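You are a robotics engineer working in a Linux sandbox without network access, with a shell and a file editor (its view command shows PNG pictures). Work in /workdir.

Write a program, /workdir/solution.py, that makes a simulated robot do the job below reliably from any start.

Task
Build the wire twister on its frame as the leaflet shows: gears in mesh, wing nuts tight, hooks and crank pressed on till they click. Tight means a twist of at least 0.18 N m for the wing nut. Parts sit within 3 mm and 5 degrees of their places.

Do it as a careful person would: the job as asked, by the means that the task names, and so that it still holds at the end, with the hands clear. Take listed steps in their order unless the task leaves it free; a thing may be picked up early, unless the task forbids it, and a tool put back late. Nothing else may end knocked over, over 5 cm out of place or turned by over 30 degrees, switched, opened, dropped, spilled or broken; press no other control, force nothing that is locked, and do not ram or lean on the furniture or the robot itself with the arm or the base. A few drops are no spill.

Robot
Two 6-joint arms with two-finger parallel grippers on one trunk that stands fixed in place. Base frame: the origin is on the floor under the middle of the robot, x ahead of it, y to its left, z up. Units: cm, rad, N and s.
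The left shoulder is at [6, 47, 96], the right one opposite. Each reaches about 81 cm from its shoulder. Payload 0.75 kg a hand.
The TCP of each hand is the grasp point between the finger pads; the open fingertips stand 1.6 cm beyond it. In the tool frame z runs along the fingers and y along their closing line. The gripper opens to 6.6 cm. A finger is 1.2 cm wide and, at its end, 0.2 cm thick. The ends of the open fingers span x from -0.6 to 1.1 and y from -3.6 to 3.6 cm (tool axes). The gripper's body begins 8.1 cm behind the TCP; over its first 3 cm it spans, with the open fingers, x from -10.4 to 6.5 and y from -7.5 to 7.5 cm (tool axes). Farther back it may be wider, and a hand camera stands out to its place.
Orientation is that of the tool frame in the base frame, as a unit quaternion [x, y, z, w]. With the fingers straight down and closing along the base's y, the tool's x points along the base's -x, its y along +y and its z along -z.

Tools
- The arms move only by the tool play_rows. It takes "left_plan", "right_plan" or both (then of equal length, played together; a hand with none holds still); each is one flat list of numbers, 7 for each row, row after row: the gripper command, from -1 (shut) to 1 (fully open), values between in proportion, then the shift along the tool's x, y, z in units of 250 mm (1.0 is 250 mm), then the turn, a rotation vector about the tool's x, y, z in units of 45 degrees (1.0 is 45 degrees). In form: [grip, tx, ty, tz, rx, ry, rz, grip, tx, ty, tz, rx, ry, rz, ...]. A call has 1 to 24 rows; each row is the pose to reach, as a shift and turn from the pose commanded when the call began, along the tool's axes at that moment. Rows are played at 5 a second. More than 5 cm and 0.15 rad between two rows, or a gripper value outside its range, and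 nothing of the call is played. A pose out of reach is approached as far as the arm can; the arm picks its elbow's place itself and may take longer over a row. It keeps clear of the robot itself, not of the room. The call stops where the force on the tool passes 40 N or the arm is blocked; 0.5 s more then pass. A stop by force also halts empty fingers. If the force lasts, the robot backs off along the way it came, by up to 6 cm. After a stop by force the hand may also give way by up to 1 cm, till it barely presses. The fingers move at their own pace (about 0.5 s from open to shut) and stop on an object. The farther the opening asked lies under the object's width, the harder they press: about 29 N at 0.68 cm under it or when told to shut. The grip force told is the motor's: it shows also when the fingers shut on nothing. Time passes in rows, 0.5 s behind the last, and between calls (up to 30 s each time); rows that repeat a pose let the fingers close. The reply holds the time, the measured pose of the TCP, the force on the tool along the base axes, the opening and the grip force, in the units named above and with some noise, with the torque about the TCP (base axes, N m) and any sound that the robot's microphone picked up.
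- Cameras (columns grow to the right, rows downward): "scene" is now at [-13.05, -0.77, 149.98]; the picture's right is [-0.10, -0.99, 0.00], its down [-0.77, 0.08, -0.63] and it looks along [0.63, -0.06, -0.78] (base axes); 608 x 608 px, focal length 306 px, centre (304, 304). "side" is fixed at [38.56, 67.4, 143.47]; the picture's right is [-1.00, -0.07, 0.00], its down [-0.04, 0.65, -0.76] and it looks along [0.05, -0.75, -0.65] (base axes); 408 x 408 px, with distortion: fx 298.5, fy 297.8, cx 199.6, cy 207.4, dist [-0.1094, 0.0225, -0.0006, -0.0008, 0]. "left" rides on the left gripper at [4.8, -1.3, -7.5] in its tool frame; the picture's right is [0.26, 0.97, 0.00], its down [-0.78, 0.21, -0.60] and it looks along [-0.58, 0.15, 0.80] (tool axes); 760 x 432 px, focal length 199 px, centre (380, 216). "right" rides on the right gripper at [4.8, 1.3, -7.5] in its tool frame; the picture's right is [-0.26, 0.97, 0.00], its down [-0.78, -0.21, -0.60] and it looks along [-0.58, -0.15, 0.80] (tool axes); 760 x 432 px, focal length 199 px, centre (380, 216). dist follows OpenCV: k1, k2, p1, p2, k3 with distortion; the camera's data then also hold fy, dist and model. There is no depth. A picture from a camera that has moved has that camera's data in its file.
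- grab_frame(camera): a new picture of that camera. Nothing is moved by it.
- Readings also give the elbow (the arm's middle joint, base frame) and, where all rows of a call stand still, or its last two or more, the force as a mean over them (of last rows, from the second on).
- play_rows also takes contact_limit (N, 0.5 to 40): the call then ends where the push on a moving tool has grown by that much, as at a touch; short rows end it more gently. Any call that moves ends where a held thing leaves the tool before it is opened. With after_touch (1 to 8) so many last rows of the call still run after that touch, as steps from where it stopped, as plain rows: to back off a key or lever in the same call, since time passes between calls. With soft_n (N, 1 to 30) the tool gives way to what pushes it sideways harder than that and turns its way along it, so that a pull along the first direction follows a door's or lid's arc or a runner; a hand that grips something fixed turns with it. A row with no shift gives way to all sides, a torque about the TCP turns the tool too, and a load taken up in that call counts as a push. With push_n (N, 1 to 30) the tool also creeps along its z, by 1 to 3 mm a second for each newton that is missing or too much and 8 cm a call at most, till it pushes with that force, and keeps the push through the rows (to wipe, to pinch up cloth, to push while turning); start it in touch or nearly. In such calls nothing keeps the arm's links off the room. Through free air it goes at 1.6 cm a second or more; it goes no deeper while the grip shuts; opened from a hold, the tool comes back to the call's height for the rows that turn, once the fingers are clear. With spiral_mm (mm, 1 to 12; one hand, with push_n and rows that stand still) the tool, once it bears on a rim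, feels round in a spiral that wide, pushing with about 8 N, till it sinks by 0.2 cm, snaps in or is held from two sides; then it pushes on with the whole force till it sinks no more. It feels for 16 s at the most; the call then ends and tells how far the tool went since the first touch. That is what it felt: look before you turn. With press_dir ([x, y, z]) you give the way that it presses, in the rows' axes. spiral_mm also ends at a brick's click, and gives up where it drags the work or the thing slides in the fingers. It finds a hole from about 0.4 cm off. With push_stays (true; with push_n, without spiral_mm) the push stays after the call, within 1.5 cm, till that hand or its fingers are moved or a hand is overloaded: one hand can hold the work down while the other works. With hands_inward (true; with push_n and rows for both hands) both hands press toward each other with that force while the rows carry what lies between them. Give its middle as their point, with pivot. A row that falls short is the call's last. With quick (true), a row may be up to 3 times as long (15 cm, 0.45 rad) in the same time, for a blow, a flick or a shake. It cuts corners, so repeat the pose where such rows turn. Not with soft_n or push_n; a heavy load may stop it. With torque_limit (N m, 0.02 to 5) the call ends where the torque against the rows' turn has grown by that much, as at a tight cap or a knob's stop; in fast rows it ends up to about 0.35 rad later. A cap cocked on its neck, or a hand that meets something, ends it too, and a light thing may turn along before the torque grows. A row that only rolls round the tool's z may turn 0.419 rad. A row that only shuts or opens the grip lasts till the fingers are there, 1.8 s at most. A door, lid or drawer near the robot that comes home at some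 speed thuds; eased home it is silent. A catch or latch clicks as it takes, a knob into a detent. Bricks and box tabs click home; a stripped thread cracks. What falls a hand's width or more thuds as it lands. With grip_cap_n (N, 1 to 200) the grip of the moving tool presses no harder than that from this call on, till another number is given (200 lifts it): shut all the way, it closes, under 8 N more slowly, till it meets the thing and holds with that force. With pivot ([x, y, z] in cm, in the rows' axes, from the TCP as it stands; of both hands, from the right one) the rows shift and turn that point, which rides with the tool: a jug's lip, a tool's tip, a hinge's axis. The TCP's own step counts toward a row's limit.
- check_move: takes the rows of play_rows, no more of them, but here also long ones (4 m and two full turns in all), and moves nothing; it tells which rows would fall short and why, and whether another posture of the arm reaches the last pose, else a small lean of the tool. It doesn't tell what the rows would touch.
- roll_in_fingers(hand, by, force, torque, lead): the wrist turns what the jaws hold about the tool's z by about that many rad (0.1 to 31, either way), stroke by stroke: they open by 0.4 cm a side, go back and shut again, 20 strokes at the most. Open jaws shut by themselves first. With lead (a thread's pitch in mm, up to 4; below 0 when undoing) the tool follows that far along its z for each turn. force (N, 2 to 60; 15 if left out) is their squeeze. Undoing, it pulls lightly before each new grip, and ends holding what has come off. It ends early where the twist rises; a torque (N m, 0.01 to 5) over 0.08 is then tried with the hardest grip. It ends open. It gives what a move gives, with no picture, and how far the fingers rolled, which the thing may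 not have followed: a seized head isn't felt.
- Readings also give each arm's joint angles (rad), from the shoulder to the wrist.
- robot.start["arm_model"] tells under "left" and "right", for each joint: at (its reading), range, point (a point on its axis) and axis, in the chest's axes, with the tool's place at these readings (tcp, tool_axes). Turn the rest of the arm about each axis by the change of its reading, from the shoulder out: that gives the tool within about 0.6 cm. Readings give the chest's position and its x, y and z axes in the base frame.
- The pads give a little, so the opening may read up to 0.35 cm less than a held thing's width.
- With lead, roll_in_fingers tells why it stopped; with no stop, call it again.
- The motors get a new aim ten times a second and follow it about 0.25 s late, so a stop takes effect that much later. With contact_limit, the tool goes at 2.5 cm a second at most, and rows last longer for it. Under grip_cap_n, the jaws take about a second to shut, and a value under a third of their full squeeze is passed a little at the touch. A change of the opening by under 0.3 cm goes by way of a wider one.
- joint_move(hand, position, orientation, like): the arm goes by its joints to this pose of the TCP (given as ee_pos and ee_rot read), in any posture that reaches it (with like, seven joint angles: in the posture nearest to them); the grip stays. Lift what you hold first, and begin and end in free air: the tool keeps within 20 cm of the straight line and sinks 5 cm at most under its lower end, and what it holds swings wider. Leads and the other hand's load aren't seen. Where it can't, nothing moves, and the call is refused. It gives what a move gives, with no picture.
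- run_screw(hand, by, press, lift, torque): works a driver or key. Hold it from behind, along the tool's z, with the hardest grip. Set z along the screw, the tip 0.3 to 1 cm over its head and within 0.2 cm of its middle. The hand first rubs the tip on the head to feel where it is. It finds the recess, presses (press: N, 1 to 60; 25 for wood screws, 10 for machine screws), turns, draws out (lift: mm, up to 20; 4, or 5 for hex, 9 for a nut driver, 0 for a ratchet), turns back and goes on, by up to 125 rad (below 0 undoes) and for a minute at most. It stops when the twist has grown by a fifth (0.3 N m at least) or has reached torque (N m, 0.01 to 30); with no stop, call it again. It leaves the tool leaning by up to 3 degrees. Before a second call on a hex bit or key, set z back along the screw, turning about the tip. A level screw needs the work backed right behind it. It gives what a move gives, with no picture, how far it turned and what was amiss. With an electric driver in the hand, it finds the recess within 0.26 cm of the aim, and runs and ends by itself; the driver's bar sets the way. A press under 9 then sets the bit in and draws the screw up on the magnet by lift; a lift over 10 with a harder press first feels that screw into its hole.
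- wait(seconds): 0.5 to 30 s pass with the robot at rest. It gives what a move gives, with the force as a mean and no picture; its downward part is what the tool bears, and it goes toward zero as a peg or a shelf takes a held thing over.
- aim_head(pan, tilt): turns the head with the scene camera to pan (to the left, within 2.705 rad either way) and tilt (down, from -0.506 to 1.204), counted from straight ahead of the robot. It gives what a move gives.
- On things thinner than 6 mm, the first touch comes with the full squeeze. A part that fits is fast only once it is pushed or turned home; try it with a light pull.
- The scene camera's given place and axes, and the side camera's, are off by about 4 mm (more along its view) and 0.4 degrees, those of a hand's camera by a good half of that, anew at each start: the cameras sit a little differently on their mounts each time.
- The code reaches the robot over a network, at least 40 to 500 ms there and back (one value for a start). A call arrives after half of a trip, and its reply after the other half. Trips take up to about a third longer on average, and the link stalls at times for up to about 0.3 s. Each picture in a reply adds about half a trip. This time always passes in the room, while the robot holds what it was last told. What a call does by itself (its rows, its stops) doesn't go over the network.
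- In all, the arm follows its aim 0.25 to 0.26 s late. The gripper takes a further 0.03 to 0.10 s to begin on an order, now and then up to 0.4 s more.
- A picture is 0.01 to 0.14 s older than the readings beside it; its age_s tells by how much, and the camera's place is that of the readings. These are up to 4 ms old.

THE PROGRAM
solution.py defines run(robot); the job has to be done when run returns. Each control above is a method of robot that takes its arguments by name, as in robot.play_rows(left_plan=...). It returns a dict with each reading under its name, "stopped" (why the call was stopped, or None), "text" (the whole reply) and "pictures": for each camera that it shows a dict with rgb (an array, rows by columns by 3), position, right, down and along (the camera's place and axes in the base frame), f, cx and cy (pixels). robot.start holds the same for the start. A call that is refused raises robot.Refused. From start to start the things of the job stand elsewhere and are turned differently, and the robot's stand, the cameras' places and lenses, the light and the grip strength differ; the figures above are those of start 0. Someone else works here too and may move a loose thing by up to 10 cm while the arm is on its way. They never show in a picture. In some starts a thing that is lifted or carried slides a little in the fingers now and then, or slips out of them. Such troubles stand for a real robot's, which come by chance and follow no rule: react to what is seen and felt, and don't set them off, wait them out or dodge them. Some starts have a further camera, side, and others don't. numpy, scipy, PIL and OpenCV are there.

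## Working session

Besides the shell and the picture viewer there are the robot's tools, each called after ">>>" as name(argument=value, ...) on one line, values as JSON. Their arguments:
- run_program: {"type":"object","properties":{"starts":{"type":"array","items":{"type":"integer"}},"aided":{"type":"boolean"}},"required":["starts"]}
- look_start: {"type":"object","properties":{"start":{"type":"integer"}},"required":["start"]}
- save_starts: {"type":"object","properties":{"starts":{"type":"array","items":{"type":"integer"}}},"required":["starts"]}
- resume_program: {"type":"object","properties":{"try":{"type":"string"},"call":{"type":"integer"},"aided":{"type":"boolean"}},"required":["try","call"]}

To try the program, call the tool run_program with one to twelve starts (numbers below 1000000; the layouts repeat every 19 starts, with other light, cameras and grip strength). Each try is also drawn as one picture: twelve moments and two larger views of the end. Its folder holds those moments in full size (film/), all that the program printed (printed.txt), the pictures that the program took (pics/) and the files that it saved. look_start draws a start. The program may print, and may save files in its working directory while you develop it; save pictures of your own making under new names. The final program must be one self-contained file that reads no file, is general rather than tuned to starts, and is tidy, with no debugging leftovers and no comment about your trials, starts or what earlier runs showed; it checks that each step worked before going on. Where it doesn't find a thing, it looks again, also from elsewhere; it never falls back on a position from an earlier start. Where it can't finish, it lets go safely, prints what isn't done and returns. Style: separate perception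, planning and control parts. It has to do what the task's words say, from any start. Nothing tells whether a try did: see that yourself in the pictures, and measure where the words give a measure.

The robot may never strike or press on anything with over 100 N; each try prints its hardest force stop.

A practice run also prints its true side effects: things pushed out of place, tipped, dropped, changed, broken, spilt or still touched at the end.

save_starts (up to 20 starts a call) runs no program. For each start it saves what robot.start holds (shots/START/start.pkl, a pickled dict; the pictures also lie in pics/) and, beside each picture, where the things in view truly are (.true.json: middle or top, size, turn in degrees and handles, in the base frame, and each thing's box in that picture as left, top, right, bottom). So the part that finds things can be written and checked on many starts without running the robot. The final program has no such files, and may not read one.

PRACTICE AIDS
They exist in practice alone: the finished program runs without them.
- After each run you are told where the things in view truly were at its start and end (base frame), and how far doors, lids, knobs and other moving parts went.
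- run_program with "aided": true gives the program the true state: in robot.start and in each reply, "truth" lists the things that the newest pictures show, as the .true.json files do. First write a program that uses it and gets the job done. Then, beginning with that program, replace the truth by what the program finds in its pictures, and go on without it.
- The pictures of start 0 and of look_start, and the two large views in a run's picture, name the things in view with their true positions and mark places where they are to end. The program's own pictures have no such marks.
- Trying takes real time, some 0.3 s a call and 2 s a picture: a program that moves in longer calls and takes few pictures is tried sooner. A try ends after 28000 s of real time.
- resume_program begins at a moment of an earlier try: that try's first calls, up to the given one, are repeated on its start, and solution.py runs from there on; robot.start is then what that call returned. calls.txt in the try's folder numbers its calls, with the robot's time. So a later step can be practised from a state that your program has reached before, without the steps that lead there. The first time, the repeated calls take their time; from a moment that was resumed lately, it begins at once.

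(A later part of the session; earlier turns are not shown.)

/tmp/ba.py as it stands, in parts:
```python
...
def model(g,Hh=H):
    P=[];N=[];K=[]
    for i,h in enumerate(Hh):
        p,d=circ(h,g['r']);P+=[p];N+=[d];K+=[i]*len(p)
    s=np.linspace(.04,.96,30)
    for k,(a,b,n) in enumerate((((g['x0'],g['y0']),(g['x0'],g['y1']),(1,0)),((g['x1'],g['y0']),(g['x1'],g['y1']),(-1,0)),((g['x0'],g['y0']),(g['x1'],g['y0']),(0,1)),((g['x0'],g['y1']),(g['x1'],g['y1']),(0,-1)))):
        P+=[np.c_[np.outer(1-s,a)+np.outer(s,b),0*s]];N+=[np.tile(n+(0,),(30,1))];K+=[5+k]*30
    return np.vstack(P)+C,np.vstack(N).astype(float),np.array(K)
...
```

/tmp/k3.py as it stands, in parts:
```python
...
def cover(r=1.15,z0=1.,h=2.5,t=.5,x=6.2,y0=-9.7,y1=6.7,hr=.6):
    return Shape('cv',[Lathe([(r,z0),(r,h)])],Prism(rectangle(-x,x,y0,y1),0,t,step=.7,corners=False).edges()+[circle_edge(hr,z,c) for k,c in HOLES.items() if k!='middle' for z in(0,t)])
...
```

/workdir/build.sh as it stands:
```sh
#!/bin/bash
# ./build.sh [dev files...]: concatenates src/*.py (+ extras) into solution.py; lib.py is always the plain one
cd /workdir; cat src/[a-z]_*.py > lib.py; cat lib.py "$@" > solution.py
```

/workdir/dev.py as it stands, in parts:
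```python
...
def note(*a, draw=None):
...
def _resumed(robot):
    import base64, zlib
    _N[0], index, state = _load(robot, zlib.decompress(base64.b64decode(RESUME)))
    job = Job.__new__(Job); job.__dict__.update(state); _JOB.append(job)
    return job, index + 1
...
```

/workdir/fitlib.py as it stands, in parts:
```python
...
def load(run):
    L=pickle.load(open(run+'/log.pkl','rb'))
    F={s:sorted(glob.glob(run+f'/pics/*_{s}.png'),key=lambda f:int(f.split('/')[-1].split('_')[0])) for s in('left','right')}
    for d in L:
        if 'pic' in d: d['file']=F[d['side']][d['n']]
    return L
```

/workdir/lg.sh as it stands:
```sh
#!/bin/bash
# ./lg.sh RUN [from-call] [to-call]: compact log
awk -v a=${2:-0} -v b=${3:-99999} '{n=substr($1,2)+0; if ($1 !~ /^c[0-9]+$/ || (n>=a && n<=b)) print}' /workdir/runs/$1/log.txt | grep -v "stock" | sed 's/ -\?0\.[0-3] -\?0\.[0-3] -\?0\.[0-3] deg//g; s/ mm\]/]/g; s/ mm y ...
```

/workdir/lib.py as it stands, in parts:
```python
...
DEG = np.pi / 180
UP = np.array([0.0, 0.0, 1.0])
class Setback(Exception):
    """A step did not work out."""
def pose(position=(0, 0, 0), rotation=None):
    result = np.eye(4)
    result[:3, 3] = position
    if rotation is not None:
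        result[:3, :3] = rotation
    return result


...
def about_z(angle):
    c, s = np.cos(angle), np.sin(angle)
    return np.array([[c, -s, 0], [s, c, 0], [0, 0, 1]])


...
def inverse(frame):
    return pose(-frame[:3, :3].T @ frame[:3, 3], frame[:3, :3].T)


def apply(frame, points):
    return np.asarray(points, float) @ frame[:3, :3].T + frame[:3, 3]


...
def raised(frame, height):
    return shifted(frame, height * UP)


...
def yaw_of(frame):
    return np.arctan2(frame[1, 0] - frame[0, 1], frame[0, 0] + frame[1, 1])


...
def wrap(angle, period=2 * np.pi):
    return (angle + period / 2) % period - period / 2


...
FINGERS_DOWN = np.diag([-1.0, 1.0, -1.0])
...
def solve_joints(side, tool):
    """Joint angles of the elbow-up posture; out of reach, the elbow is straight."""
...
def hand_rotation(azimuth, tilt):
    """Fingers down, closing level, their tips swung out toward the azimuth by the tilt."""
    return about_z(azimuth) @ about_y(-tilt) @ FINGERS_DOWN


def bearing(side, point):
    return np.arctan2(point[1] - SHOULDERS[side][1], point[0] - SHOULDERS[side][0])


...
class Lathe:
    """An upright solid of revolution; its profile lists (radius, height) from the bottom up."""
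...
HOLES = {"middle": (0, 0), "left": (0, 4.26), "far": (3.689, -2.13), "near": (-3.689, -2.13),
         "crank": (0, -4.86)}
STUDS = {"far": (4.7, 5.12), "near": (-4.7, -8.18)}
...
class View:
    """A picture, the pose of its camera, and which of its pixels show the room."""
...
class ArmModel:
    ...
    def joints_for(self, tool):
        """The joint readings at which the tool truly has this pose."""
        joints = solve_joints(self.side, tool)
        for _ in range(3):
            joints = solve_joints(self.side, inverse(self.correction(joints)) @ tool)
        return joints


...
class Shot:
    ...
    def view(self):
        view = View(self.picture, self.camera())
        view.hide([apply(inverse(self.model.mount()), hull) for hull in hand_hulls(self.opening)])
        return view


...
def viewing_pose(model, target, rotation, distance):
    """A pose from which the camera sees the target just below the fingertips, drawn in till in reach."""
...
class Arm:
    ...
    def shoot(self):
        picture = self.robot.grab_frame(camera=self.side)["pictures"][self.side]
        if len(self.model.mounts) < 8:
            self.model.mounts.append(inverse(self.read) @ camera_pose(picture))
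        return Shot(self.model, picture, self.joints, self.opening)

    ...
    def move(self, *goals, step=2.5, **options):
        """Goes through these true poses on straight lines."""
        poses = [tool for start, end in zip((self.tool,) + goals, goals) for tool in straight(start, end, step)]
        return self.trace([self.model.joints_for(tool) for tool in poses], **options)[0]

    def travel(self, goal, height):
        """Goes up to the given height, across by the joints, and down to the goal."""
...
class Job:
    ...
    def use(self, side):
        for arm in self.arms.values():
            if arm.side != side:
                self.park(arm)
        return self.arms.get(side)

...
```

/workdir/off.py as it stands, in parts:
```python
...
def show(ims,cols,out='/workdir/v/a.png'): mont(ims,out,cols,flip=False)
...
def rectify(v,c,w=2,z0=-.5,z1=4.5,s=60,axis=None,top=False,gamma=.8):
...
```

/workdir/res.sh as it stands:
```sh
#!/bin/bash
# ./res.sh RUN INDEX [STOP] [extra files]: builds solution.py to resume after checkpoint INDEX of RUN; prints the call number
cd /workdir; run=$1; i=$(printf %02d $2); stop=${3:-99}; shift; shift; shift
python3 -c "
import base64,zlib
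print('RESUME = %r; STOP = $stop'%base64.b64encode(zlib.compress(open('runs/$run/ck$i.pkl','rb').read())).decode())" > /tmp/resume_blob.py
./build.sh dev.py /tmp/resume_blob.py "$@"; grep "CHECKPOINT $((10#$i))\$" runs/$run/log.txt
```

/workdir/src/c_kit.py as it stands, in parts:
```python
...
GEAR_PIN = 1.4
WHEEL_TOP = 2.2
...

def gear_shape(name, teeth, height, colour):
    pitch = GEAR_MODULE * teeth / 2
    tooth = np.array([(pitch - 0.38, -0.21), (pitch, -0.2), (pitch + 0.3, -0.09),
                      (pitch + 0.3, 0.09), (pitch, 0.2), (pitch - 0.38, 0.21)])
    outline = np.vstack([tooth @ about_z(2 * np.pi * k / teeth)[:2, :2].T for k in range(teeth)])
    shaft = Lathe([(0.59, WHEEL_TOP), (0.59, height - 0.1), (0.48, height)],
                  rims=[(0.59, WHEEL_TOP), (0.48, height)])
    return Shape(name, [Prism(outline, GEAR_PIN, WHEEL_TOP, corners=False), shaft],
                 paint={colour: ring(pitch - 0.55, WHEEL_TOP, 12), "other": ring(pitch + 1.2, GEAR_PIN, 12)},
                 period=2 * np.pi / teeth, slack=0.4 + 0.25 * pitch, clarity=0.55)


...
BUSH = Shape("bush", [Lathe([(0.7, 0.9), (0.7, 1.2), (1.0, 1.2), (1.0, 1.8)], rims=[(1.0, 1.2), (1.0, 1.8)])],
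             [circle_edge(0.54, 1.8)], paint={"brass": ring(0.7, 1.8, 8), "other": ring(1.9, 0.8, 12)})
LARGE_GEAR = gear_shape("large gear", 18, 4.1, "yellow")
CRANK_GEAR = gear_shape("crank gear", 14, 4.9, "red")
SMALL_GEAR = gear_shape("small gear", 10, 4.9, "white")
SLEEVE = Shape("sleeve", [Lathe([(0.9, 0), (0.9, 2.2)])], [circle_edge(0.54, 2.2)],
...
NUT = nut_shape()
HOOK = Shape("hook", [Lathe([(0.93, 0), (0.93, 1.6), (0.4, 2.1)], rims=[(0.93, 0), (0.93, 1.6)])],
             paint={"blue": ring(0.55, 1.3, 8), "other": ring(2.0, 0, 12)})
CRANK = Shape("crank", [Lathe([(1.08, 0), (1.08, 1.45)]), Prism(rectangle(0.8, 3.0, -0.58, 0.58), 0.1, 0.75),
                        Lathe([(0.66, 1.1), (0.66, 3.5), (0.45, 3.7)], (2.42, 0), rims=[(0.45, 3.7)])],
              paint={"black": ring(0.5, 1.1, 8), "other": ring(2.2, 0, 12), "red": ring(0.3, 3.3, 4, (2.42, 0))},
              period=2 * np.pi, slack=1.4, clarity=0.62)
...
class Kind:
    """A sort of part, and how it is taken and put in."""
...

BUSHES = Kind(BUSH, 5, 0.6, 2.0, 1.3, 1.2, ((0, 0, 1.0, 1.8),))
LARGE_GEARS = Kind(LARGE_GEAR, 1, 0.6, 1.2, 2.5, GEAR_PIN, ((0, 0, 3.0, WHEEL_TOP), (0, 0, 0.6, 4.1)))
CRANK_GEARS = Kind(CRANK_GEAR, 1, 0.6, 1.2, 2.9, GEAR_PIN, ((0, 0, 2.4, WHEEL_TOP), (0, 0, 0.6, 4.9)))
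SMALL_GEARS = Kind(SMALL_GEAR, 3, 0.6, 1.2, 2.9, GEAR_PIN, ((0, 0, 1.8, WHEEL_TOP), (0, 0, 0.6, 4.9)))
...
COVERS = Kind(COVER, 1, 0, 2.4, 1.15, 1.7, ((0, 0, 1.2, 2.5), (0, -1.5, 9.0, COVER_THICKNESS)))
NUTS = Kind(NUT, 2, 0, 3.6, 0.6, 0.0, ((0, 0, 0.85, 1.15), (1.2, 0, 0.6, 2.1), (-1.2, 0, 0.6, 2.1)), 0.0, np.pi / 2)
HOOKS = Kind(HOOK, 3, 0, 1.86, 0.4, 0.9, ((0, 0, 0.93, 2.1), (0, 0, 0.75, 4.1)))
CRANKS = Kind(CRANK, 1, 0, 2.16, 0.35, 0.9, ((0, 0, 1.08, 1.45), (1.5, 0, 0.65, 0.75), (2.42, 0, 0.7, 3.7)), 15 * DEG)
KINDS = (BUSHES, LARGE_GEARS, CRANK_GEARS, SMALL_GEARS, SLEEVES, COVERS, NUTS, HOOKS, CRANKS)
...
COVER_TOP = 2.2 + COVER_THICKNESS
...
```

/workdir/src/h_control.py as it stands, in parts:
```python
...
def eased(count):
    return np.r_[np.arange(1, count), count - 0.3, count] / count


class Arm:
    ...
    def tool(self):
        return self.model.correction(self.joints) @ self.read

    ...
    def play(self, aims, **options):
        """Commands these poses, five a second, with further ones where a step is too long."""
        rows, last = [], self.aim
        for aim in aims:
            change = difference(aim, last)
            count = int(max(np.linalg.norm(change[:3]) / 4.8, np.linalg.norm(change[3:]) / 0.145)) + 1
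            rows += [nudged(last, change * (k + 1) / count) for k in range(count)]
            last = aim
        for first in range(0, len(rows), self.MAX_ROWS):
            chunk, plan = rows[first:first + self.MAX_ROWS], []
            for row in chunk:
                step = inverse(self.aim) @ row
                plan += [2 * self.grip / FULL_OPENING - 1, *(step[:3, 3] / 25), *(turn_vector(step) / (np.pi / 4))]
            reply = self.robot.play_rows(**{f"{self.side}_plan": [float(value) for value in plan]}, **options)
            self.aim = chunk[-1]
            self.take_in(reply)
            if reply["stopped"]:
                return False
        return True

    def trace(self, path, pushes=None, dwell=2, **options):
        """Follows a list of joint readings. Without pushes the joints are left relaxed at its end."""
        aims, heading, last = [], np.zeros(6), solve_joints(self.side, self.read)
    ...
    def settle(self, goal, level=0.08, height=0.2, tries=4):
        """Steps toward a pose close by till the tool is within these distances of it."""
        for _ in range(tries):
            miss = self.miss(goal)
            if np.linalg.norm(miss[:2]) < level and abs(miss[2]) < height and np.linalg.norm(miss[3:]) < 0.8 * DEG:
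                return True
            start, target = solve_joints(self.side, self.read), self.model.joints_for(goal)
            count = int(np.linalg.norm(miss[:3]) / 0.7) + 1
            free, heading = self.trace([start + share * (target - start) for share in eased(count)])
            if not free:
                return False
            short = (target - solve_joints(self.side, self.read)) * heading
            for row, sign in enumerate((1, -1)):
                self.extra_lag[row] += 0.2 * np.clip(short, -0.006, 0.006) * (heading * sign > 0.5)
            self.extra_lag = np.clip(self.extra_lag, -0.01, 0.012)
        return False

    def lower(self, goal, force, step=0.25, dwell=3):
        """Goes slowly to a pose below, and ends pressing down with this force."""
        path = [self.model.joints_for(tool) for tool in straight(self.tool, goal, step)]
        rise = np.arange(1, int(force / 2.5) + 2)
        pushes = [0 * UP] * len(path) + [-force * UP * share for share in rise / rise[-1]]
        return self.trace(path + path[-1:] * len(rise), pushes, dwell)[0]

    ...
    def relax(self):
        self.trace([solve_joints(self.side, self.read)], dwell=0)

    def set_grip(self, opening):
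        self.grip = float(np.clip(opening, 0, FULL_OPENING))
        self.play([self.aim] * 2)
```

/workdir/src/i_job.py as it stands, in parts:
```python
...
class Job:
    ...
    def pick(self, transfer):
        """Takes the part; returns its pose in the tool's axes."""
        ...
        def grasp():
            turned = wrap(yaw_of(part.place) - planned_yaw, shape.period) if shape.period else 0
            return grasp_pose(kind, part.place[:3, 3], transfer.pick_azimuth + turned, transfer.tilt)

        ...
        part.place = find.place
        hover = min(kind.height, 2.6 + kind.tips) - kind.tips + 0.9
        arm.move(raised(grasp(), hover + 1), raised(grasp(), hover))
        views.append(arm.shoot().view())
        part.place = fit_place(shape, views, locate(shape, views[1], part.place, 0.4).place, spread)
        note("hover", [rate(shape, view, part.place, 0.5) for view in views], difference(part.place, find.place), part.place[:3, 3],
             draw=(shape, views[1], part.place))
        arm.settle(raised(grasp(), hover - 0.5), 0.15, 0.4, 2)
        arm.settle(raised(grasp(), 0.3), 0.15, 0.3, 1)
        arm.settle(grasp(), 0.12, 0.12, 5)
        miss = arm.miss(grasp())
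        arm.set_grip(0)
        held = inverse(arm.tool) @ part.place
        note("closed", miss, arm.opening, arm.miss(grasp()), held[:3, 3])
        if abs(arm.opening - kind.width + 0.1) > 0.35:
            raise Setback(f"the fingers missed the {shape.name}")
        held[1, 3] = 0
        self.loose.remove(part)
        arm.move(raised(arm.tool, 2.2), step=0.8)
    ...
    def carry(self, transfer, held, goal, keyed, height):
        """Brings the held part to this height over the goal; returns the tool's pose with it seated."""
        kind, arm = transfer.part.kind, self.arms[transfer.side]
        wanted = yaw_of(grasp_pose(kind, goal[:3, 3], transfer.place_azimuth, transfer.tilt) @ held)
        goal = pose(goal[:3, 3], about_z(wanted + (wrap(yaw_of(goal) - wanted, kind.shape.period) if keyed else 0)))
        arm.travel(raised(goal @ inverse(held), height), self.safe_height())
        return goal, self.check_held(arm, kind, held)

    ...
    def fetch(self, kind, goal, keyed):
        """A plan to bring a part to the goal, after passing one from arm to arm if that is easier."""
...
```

```bash
cd /workdir
cat > /tmp/x1.py <<'E'
def experiment(robot):
    job,_=_resumed(robot); S=[]
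    for side,st in (("right","near"),("left","far")):
        arm=job.use(side); arm.grip=6.6
        t=apply(job.frame,(*STUDS[st],3.2))
        for daz,tilt,d in ((0,10,12),(0,38,13),(25,42,13)):
            arm.travel(viewing_pose(arm.model,t,hand_rotation(bearing(side,t)+daz*DEG,tilt*DEG),d),88)
            S.append(arm.shoot().view())
    arm=job.use("right")
    for st in ("crank","near"):
        t=apply(job.frame,(*HOLES[st],3.5))
        for daz,tilt,d in ((0,0,12),(0,35,12)):
            arm.travel(viewing_pose(arm.model,t,hand_rotation(bearing("right",t)+daz*DEG,tilt*DEG),d),88)
            S.append(arm.shoot().view())
    _pk.dump([(v.camera,v.focal,v.centre,v.image) for v in S],open("x.pkl","wb"))
E
./res.sh 017_start0 14 99 /tmp/x1.py
```

```text
c384 CHECKPOINT 14
```

>>> resume_program(try="017_start0", call=384)

```text
start 0: the program ran to its end; ended at 889 s after 26 calls; force stops 0; side effects: none; picture: runs/021_start0/film.png
truly, at the start (base frame, cm): flanged bush middle [35.6, 25.4, 75.5], turned -86.0 degrees; flanged bush middle [36.0, 20.4, 75.5], turned -86.0 degrees; flanged bush middle [36.4, 15.5, 75.5], turned -86.0 degrees; flanged bush middle [36.7, 10.5, 75.5], turned -86.0 degrees; flanged bush middle [37.1, 5.5, 75.5], turned -86.0 degrees; large gear middle [67.1, -22.8, 76.6], turned -85.0 degrees; small gear middle [57.2, -22.3, 77.0], turned -85.0 degrees; small gear middle [61.1, -27.8, 77.0], turned -85.0 degrees; small gear middle [58.2, -33.8, 77.0], turned -85.0 degrees; crank gear middle [67.8, -31.6, 77.0], turned -85.0 degrees; spacer sleeve middle [46.9, 29.6, 75.1], turned -109.0 degrees; spacer sleeve middle [51.8, 22.5, 75.1], turned -58.0 degrees; gear cover middle [62.8, 15.4, 75.2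], turned -93.0 degrees; wing nut middle [42.2, -22.3, 75.0], turned -79.0 degrees; wing nut middle [46.2, -18.9, 75.0], turned -93.0 degrees; wire hook middle [47.6, -40.6, 76.1], turned -94.0 degrees
truly, at the end (base frame, cm): flanged bush middle [52.8, -5.6, 76.3], turned -147.0 degrees; flanged bush middle [56.8, 0.6, 77.1], turned -71.0 degrees; flanged bush middle [56.5, -3.5, 76.3], turned -106.0 degrees; flanged bush middle [60.2, -5.6, 76.3], turned -104.0 degrees; flanged bush middle [56.5, -8.4, 76.3], turned -104.0 degrees; large gear middle [56.5, -3.5, 77.8], turned -80.0 degrees; small gear middle [60.2, -5.7, 78.2], turned -35.0 degrees; small gear middle [53.9, 11.9, 75.5], turned -110.0 degrees; small gear middle [52.8, -5.6, 78.2], turned -74.0 degrees; crank gear middle [56.5, -8.4, 78.2], turned -37.0 degrees; spacer sleeve middle [51.8, -11.7, 77.7], turned -173.0 degrees; spacer sleeve middle [61.2, 1.6, 77.7], turned -35.0 degrees; gear cover middle [56.5, -5.1, 80.0], turned -90.0 degrees; wing nut middle [42.2, -22.3, 75.0], turned -79.0 degrees; wing nut middle [46.2, -18.9, 75.0], turned -93.0 degrees; wire hook middle [47.6, -40.6, 76.1], turned -94.0 degrees
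```

```bash
cd /workdir && cat > /tmp/v1.py <<'E'
import sys;sys.path.insert(0,'/workdir')
from off import *
S=pickle.load(open('runs/021_start0/x.pkl','rb'));frame=pickle.load(open('runs/021_start0/dev.pkl','rb'))['frame'];V=[]
for cam,f,c,im in S:
    v=View(dict(f=f,cx=c[0],cy=c[1],rgb=im),cam);v.raw=im;V.append(v)
P=lambda xy:apply(frame,(*xy,0))
ims=[rectify(V[i],P(xy),w=1.7,z0=0,z1=5,s=64) for i,xy in ((1,STUDS['near']),(2,STUDS['near']),(4,STUDS['far']),(5,STUDS['far']),(7,HOLES['crank']),(9,HOLES['near']))]
ims+=[rectify(V[i],P(xy)+h*UP,w=1.7,z0=-2.5,z1=2.5,s=64,top=True) for i,xy,h in ((0,STUDS['near'],3.75),(3,STUDS['far'],3.75),(6,HOLES['crank'],4.1),(8,HOLES['near'],4.1),(8,HOLES['middle'],4.7))]
show(ims,6)
E
python3 /tmp/v1.py
```

```text
(no output)
```

View /workdir/v/a.png

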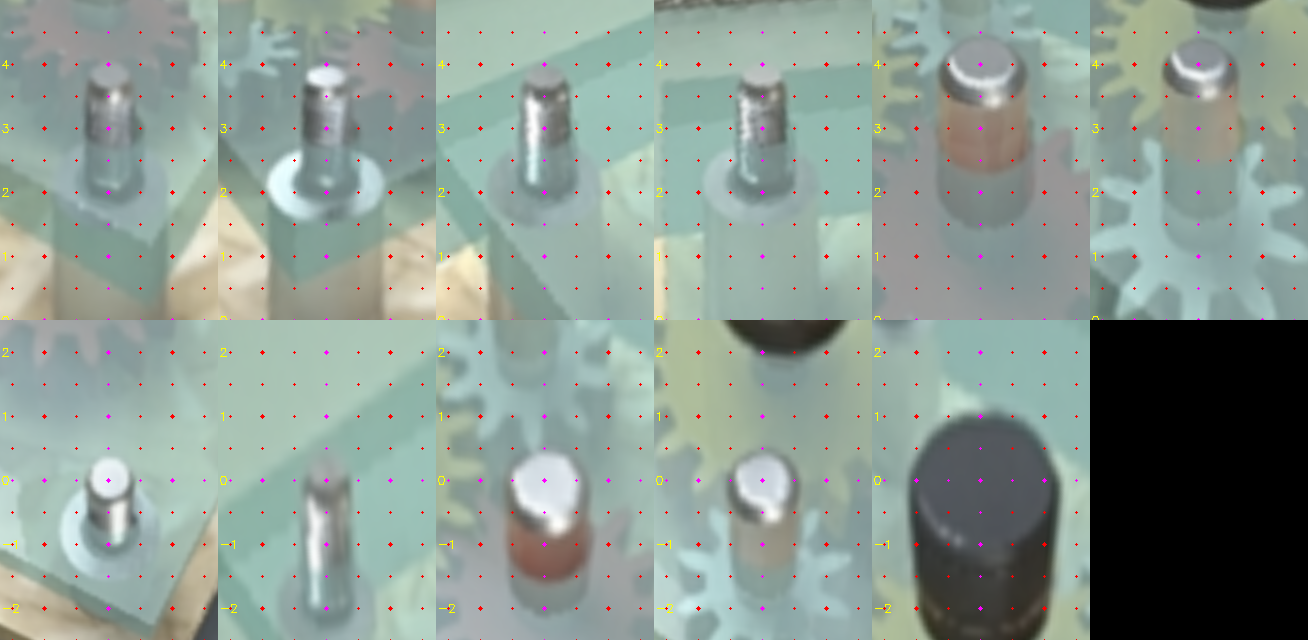

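```bash
cd /workdir && python3 - <<'E'
p='src/c_kit.py';s=open(p).read()
s=s.replace('def gear_shape(name, teeth, height, colour):','def gear_shape(name, teeth, radius, height, colour):')
s=s.replace('''    shaft = Lathe([(0.59, WHEEL_TOP), (0.59, height - 0.1), (0.48, height)],
                  rims=[(0.59, WHEEL_TOP), (0.48, height)])''','''    shaft = Lathe([(radius, WHEEL_TOP), (radius, height - 0.2), (radius - 0.17, height)],
                  rims=[(radius, WHEEL_TOP), (radius - 0.17, height)])''')
s=s.replace('"large gear", 18, 4.1','"large gear", 18, 0.6, 4.1').replace('"crank gear", 14, 4.9','"crank gear", 14, 0.7, 4.9').replace('"small gear", 10, 4.9','"small gear", 10, 0.6, 4.9')
s=s.replace('Kind(CRANK_GEAR, 1, 0.6, 1.2, 2.9, GEAR_PIN, ((0, 0, 2.4, WHEEL_TOP), (0, 0, 0.6, 4.9)))','Kind(CRANK_GEAR, 1, 0.6, 1.4, 2.9, GEAR_PIN, ((0, 0, 2.4, WHEEL_TOP), (0, 0, 0.7, 4.9)))')
s=s.replace('Kind(BUSH, 5, 0.6, 2.0, 1.3,','Kind(BUSH, 5, 0.6, 2.0, 1.15,').replace('Kind(NUT, 2, 0, 3.6, 0.6, 0.0,','Kind(NUT, 2, 0, 3.6, 0.65, 0.75,').replace('Kind(HOOK, 3, 0, 1.86, 0.4, 0.9','Kind(HOOK, 3, 0, 1.86, 0.55, 1.0').replace('Kind(CRANK, 1, 0, 2.16, 0.35, 0.9','Kind(CRANK, 1, 0, 2.16, 0.5, 1.0')
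open(p,'w').write(s)
p='src/i_job.py';s=open(p).read()
s=s.replace('''        arm.settle(raised(grasp(), 0.3), 0.15, 0.3, 1)
        arm.settle(grasp(), 0.12, 0.12, 5)
''','''        if not arm.settle(grasp(), 0.15, 0.18, 12):
            raise Setback(f"the hand does not get round the {shape.name}")
''')
open(p,'w').write(s)
p='src/h_control.py';s=open(p).read()
s=s.replace('''        for _ in range(tries):
            miss = self.miss(goal)
''','''        for tried in range(tries + 1):
            miss = self.miss(goal)
''').replace('''                return True
            start, target''','''                return True
            if tried == tries:
                break
            start, target''')
open(p,'w').write(s)
E
cat > /tmp/xc.py <<'E'
def tru(arm,name,near):
    v=arm.shoot().view()
    t=[t for t in _TRUTH if name in t["name"] and np.linalg.norm(np.array(t["centre"][:2])-near[:2])<6]
    return v,(" ".join(str(t[0][k]) for k in t[0] if k not in("name","size","box")) if t else "none")
def spun(tool,axis,angle): return pose(axis,about_z(angle))@pose(-axis)@tool
E
cat > /tmp/x1.py <<'E'
def experiment(robot):
    job,_=_resumed(robot)
    for a in job.arms.values(): a.aim_is_known=False
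    goal=job.frame@pose((*STUDS["near"],COVER_TOP)); axis=goal[:3,3]
    tr=job.fetch(NUTS,goal,False); arm=job.arms[tr.side]
    tr.place_azimuth+=120*DEG
    goal,held=job.carry(tr,job.pick(tr),goal,False,2.0)
    seat=goal@inverse(held)
    arm.settle(raised(seat,1.2),0.06,0.25,8)
    arm.lower(raised(seat,0.5),1.5)
    def rec(tag,tool):
        v,t=tru(arm,"nut",axis); note(tag,arm.miss(tool),arm.force[2],"M",list(arm.reply[arm.side+"_moment"]),"roll lag %.0f"%(1e3*(solve_joints(arm.side,arm.aim)-arm.joints)[5]),t)
    rec("on",seat); done=0
    for step in (15,15,15,15,30,30,30,30,60):
        h=-arm.miss(seat)[2]-0.1
        path=[arm.model.joints_for(spun(raised(seat,h),axis,-a*DEG)) for a in np.linspace(done,done+step,step//5+1)[1:]]; done+=step
        arm.trace(path,[-2*UP]*len(path)); rec(done,spun(seat,axis,-done*DEG))
    arm.relax(); arm.set_grip(5); arm.move(raised(arm.tool,3)); rec("free",seat)
    yaw=yaw_of(goal)-done*DEG
    # fork
    arm.grip=2.5; C=np.array([.325,0,1.57]); height=0.7
    for k in range(10):
        az0=bearing("right",axis)+150*DEG
        # closing line across the wings
        az=az0+wrap(yaw-az0+40*DEG,np.pi)-40*DEG
        if az>az0: az-=np.pi
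        def fork(a,h): R=hand_rotation(a,0); return pose(axis+UP*(h+0.9)-R@C,R)
        arm.move(raised(arm.tool,max(0,fork(az,height+2.2)[2,3]-arm.tool[2,3])))
        q0=arm.joints.copy(); q1=arm.model.joints_for(fork(az,height+2.2)); arm.trace([q0+(q1-q0)*s for s in eased(int(np.abs(q1-q0).max()/.14)+1)])
        arm.settle(fork(az,height),0.12,0.25,4)
        end=bearing("right",axis)-150*DEG
        path=[arm.model.joints_for(fork(a,height)) for a in np.linspace(az,end,int((az-end)/.13)+2)[1:]]
        ok,_=arm.trace(path,torque_limit=0.12)
        a=yaw_of(arm.tool@inverse(pose(rotation=FINGERS_DOWN)))
        yaw=a+np.pi/2-27*DEG; rec("fork %d az %.0f->%.0f pred %.0f"%(k,az/DEG,a/DEG,wrap(yaw,np.pi)/DEG),fork(a,height))
        if not ok: break
        height=max(0,height-0.08)
    for k in range(10):
        arm.play([arm.aim@pose(rotation=about_z(0.02))]*3); rec("more",fork(a,height))
E
./res.sh 017_start0 14 99 /tmp/xc.py /tmp/x1.py
```

```text
c384 CHECKPOINT 14
```

>>> resume_program(try="017_start0", call=384, aided=true)

```text
start 0: the program ran to its end; ended at 1139 s after 136 calls; force stops 0; side effects: tw nut0 is still touched; picture: runs/022_start0/film.png
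truly, at the start (base frame, cm): flanged bush middle [35.6, 25.4, 75.5], turned -86.0 degrees; flanged bush middle [36.0, 20.4, 75.5], turned -86.0 degrees; flanged bush middle [36.4, 15.5, 75.5], turned -86.0 degrees; flanged bush middle [36.7, 10.5, 75.5], turned -86.0 degrees; flanged bush middle [37.1, 5.5, 75.5], turned -86.0 degrees; large gear middle [67.1, -22.8, 76.6], turned -85.0 degrees; small gear middle [57.2, -22.3, 77.0], turned -85.0 degrees; small gear middle [61.1, -27.8, 77.0], turned -85.0 degrees; small gear middle [58.2, -33.8, 77.0], turned -85.0 degrees; crank gear middle [67.8, -31.6, 77.0], turned -85.0 degrees; spacer sleeve middle [46.9, 29.6, 75.1], turned -109.0 degrees; spacer sleeve middle [51.8, 22.5, 75.1], turned -58.0 degrees; gear cover middle [62.8, 15.4, 75.2], turned -93.0 degrees; wing nut middle [42.2, -22.3, 75.0], turned -79.0 degrees; wing nut middle [46.2, -18.9, 75.0], turned -93.0 degrees; wire hook middle [47.6, -40.6, 76.1], turned -94.0 degrees
truly, at the end (base frame, cm): flanged bush middle [52.8, -5.6, 76.3], turned -147.0 degrees; flanged bush middle [56.8, 0.7, 77.1], turned -72.0 degrees; large gear middle [56.5, -3.5, 77.8], turned -80.0 degrees; small gear middle [60.2, -5.7, 78.2], turned -35.0 degrees; small gear middle [53.9, 11.9, 75.5], turned -110.0 degrees; small gear middle [52.9, -5.7, 78.2], turned -74.0 degrees; crank gear middle [56.5, -8.4, 78.2], turned -37.0 degrees; spacer sleeve middle [51.8, -11.7, 77.7], turned -173.0 degrees; spacer sleeve middle [61.2, 1.6, 77.7], turned -35.0 degrees; gear cover middle [56.6, -5.1, 80.0], turned -90.0 degrees; wing nut middle [51.8, -11.7, 80.7], turned 106.0 degrees; wing nut middle [46.2, -18.9, 75.0], turned -93.0 degrees; wire hook middle [47.6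, -40.6, 76.1], turned -94.0 degrees; wire hook middle [54.7, -44.3, 76.1], turned -62.0 degrees; wire hook middle [67.2, -44.3, 76.1], turned -64.0 degrees; twister crank middle [51.3, -31.4, 75.8], turned -76.0 degrees
```

```bash
cd /workdir && ./lg.sh 022_start0
```

```text
c386 PLAN wing nut right [ 3. 9.84 157.86] .31
c390 look .98 [.1 .2 0 mm .0 .0 1.3 deg] #1 T(3.5 -.5 .6)
c392 hover (.95 1.05) [.0 .2 -.6] [ 41.85 -22.23 73.88] #2 T(3.5 -.7 1.2)
c397 closed [.5 .9 .5] 3.47 [.9 .3 .4] [.28 .01 2.21]
c401 held 3.47 (.62 .64 .64) [ .04 .01 -. ] [ .04 .01 -. ] [.2 -.1 .0] #3 T(4.0 .1 1.1 mm yaw -1 tilt 1)
c406 on [-.5 .7 -6.7] 13.07 M (-.34 .19 .03) roll lag 1 [51.8, -11.7, 81.4] 68.0 0 [80.3, 82.4]
c408 15 [-.3 1.0 -6.9 mm -.1 .2 -.5 deg] -.48 M (-.22 .16 .08) roll lag 13 [51.8, -11.7, 81.4] 53.0 0 [80.3, 82.4]
c410 30 [-.1 1.0 -6.8] -.60 M (-.25 .46 .04) roll lag 3 [51.8, -11.7, 81.4] 38.0 0 [80.3, 82.4]
c412 45 [-.3 .9 -6.8] -2.22 M (-.03 .17 .07) roll lag 3 [51.8, -11.7, 81.4] 23.0 0 [80.3, 82.4]
c414 60 [-.1 1.0 -6.6] -.73 M (-.16 .48 .05) roll lag 1 [51.8, -11.7, 81.4] 8.0 0 [80.3, 82.4]
c416 90 [.0 1.1 -6.4] -.62 M (-.01 .39 .03) roll lag 1 [51.8, -11.7, 81.4] -22.0 0 [80.3, 82.4]
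c418 120 [.2 .9 -6.3] .07 M (-.02 .42 .05) roll lag 6 [51.8, -11.7, 81.4] -52.0 0 [80.3, 82.4]
c420 150 [.3 .5 -6.1] 4.17 M (.18 -.10 .08) roll lag 7 [51.8, -11.7, 81.3] -82.0 0 [80.3, 82.4]
c422 180 [.1 .5 -5.9 mm .1 .1 -.5 deg] 3.84 M (.02 -.07 .05) roll lag 11 [51.8, -11.7, 81.3] -111.0 0 [80.3, 82.4]
c424 240 [0 .2 -5.6] 3.67 M (.03 -.12 .07) roll lag 8 [51.8, -11.7, 81.3] -172.0 0 [80.3, 82.4]
c428 free [-1.8 2.9 -38.2 mm .1 .1 -120.4 deg] -2.30 M (.09 -.19 -.02) roll lag 4 [51.8, -11.7, 81.3] -172.0 0 [80.3, 82.4]
c435 fork 0 az 188->-112 pred -49 [-.4 .6 -.3] -.80 M (.06 -.26 .01) roll lag 1 [51.8, -11.7, 81.2] -62.0 0 [80.2, 82.3]
c442 fork 1 az 131->-112 pred -49 [-.9 .9 .3] -.40 M (.10 -.22 -.02) roll lag 4 [51.8, -11.7, 81.2] 117.0 0 [80.1, 82.2]
c449 fork 2 az 131->-112 pred -49 [-.7 1.5 -1.8] -1.10 M (.06 -.15 -.04) roll lag 8 [51.8, -11.7, 81.1] -61.0 0 [80.0, 82.1]
c457 fork 3 az 131->-112 pred -49 [.1 .8 -.2] -1.40 M (.05 -.15 .00) roll lag 1 [51.8, -11.7, 81.0] 115.0 0 [80.0, 82.1]
c464 fork 4 az 131->-112 pred -49 [-.2 .8 -2.0] -.10 M (.08 -.24 .05) roll lag 1 [51.8, -11.7, 81.0] -64.0 0 [79.9, 82.0]
c471 fork 5 az 131->-112 pred -49 [-1.2 2.3 1.5] -.20 M (-.09 .20 .03) roll lag 2 [51.8, -11.7, 80.9] 118.0 0 [79.9, 82.0]
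c478 fork 6 az 131->-112 pred -49 [-.4 .1 .1] -.10 M (-.17 .15 .02) roll lag 4 [51.8, -11.7, 80.8] -66.0 0 [79.8, 81.9]
c485 fork 7 az 131->-112 pred -49 [-.6 1.0 .0] -1.40 M (.06 -.19 .00) roll lag 8 [51.8, -11.7, 80.8] 117.0 0 [79.7, 81.8]
c493 fork 8 az 131->-112 pred -49 [-1.9 1.2 -4.3] -.50 M (.09 -.05 -.01) roll lag 4 [51.8, -11.7, 80.7] -63.0 0 [79.7, 81.8]
c500 fork 9 az 131->-112 pred -49 [-1.2 1.9 -1.5] -.60 M (-.14 .09 .02) roll lag 8 [51.8, -11.7, 80.7] 116.0 0 [79.6, 81.7]
c502 more [-1.1 1.9 -1.5 mm -.1 .1 1.0 deg] -.65 M (.07 -.18 -.01) roll lag 10 [51.8, -11.7, 80.7] 116.0 0 [79.6, 81.7]
c504 more [-1.0 1.7 -1.5 mm -.1 .0 2.2 deg] -.11 M (.05 -.16 .04) roll lag 7 [51.8, -11.7, 80.7] 116.0 0 [79.6, 81.7]
c506 more [-.6 1.8 -1.5 mm 0 0 3.1 deg] -1.16 M (.02 -.16 -.01) roll lag 12 [51.8, -11.7, 80.7] 116.0 0 [79.6, 81.7]
c508 more [-.4 2.4 -.5 mm .1 -.1 4.6 deg] -1.72 M (.07 -.23 .02) roll lag 5 [51.8, -11.7, 80.7] 115.0 0 [79.6, 81.7]
c510 more [-.6 2.2 -.5 mm .1 .1 5.6 deg] 1.29 M (-.11 .27 .06) roll lag 10 [51.8, -11.7, 80.7] 115.0 0 [79.6, 81.7]
c512 more [-.3 2.4 -.9 mm .1 0 6.8 deg] -1.37 M (.14 -.25 .03) roll lag 5 [51.8, -11.7, 80.7] 114.0 0 [79.6, 81.7]
c514 more [-.5 2.3 -1.1 mm .1 .0 7.7 deg] -.18 M (.02 .09 .04) roll lag 11 [51.8, -11.7, 80.7] 113.0 0 [79.6, 81.7]
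c516 more [-.2 2.4 -1.3 mm .2 -.1 9.0 deg] -1.37 M (.07 -.24 .05) roll lag 9 [51.8, -11.7, 80.7] 112.0 0 [79.6, 81.7]
c518 more [-.2 2.2 -1.4 mm .3 .0 10.1 deg] 1.40 M (-.09 .24 .04) roll lag 6 [51.8, -11.7, 80.7] 110.0 0 [79.6, 81.7]
c520 more [-.4 1.0 -.5 mm .0 .0 11.7 deg] .07 M (.03 -.13 .04) roll lag 2 [51.8, -11.7, 80.7] 106.0 0 [79.6, 81.7]
```

```bash
cd /workdir; ls; wc -l src/*.py
```

```text
build.sh
dev.py
devlib.py
fitlib.py
lg.sh
lib.py
mont.py
off.py
pics
plot.py
prog.py
res.sh
runs
shots
solution.py
src
start0
v
  176 src/a_geometry.py
  120 src/b_shapes.py
  156 src/c_kit.py
  152 src/d_vision.py
  124 src/e_calib.py
  111 src/f_search.py
  118 src/g_planning.py
  179 src/h_control.py
  283 src/i_job.py
 1419 total
```

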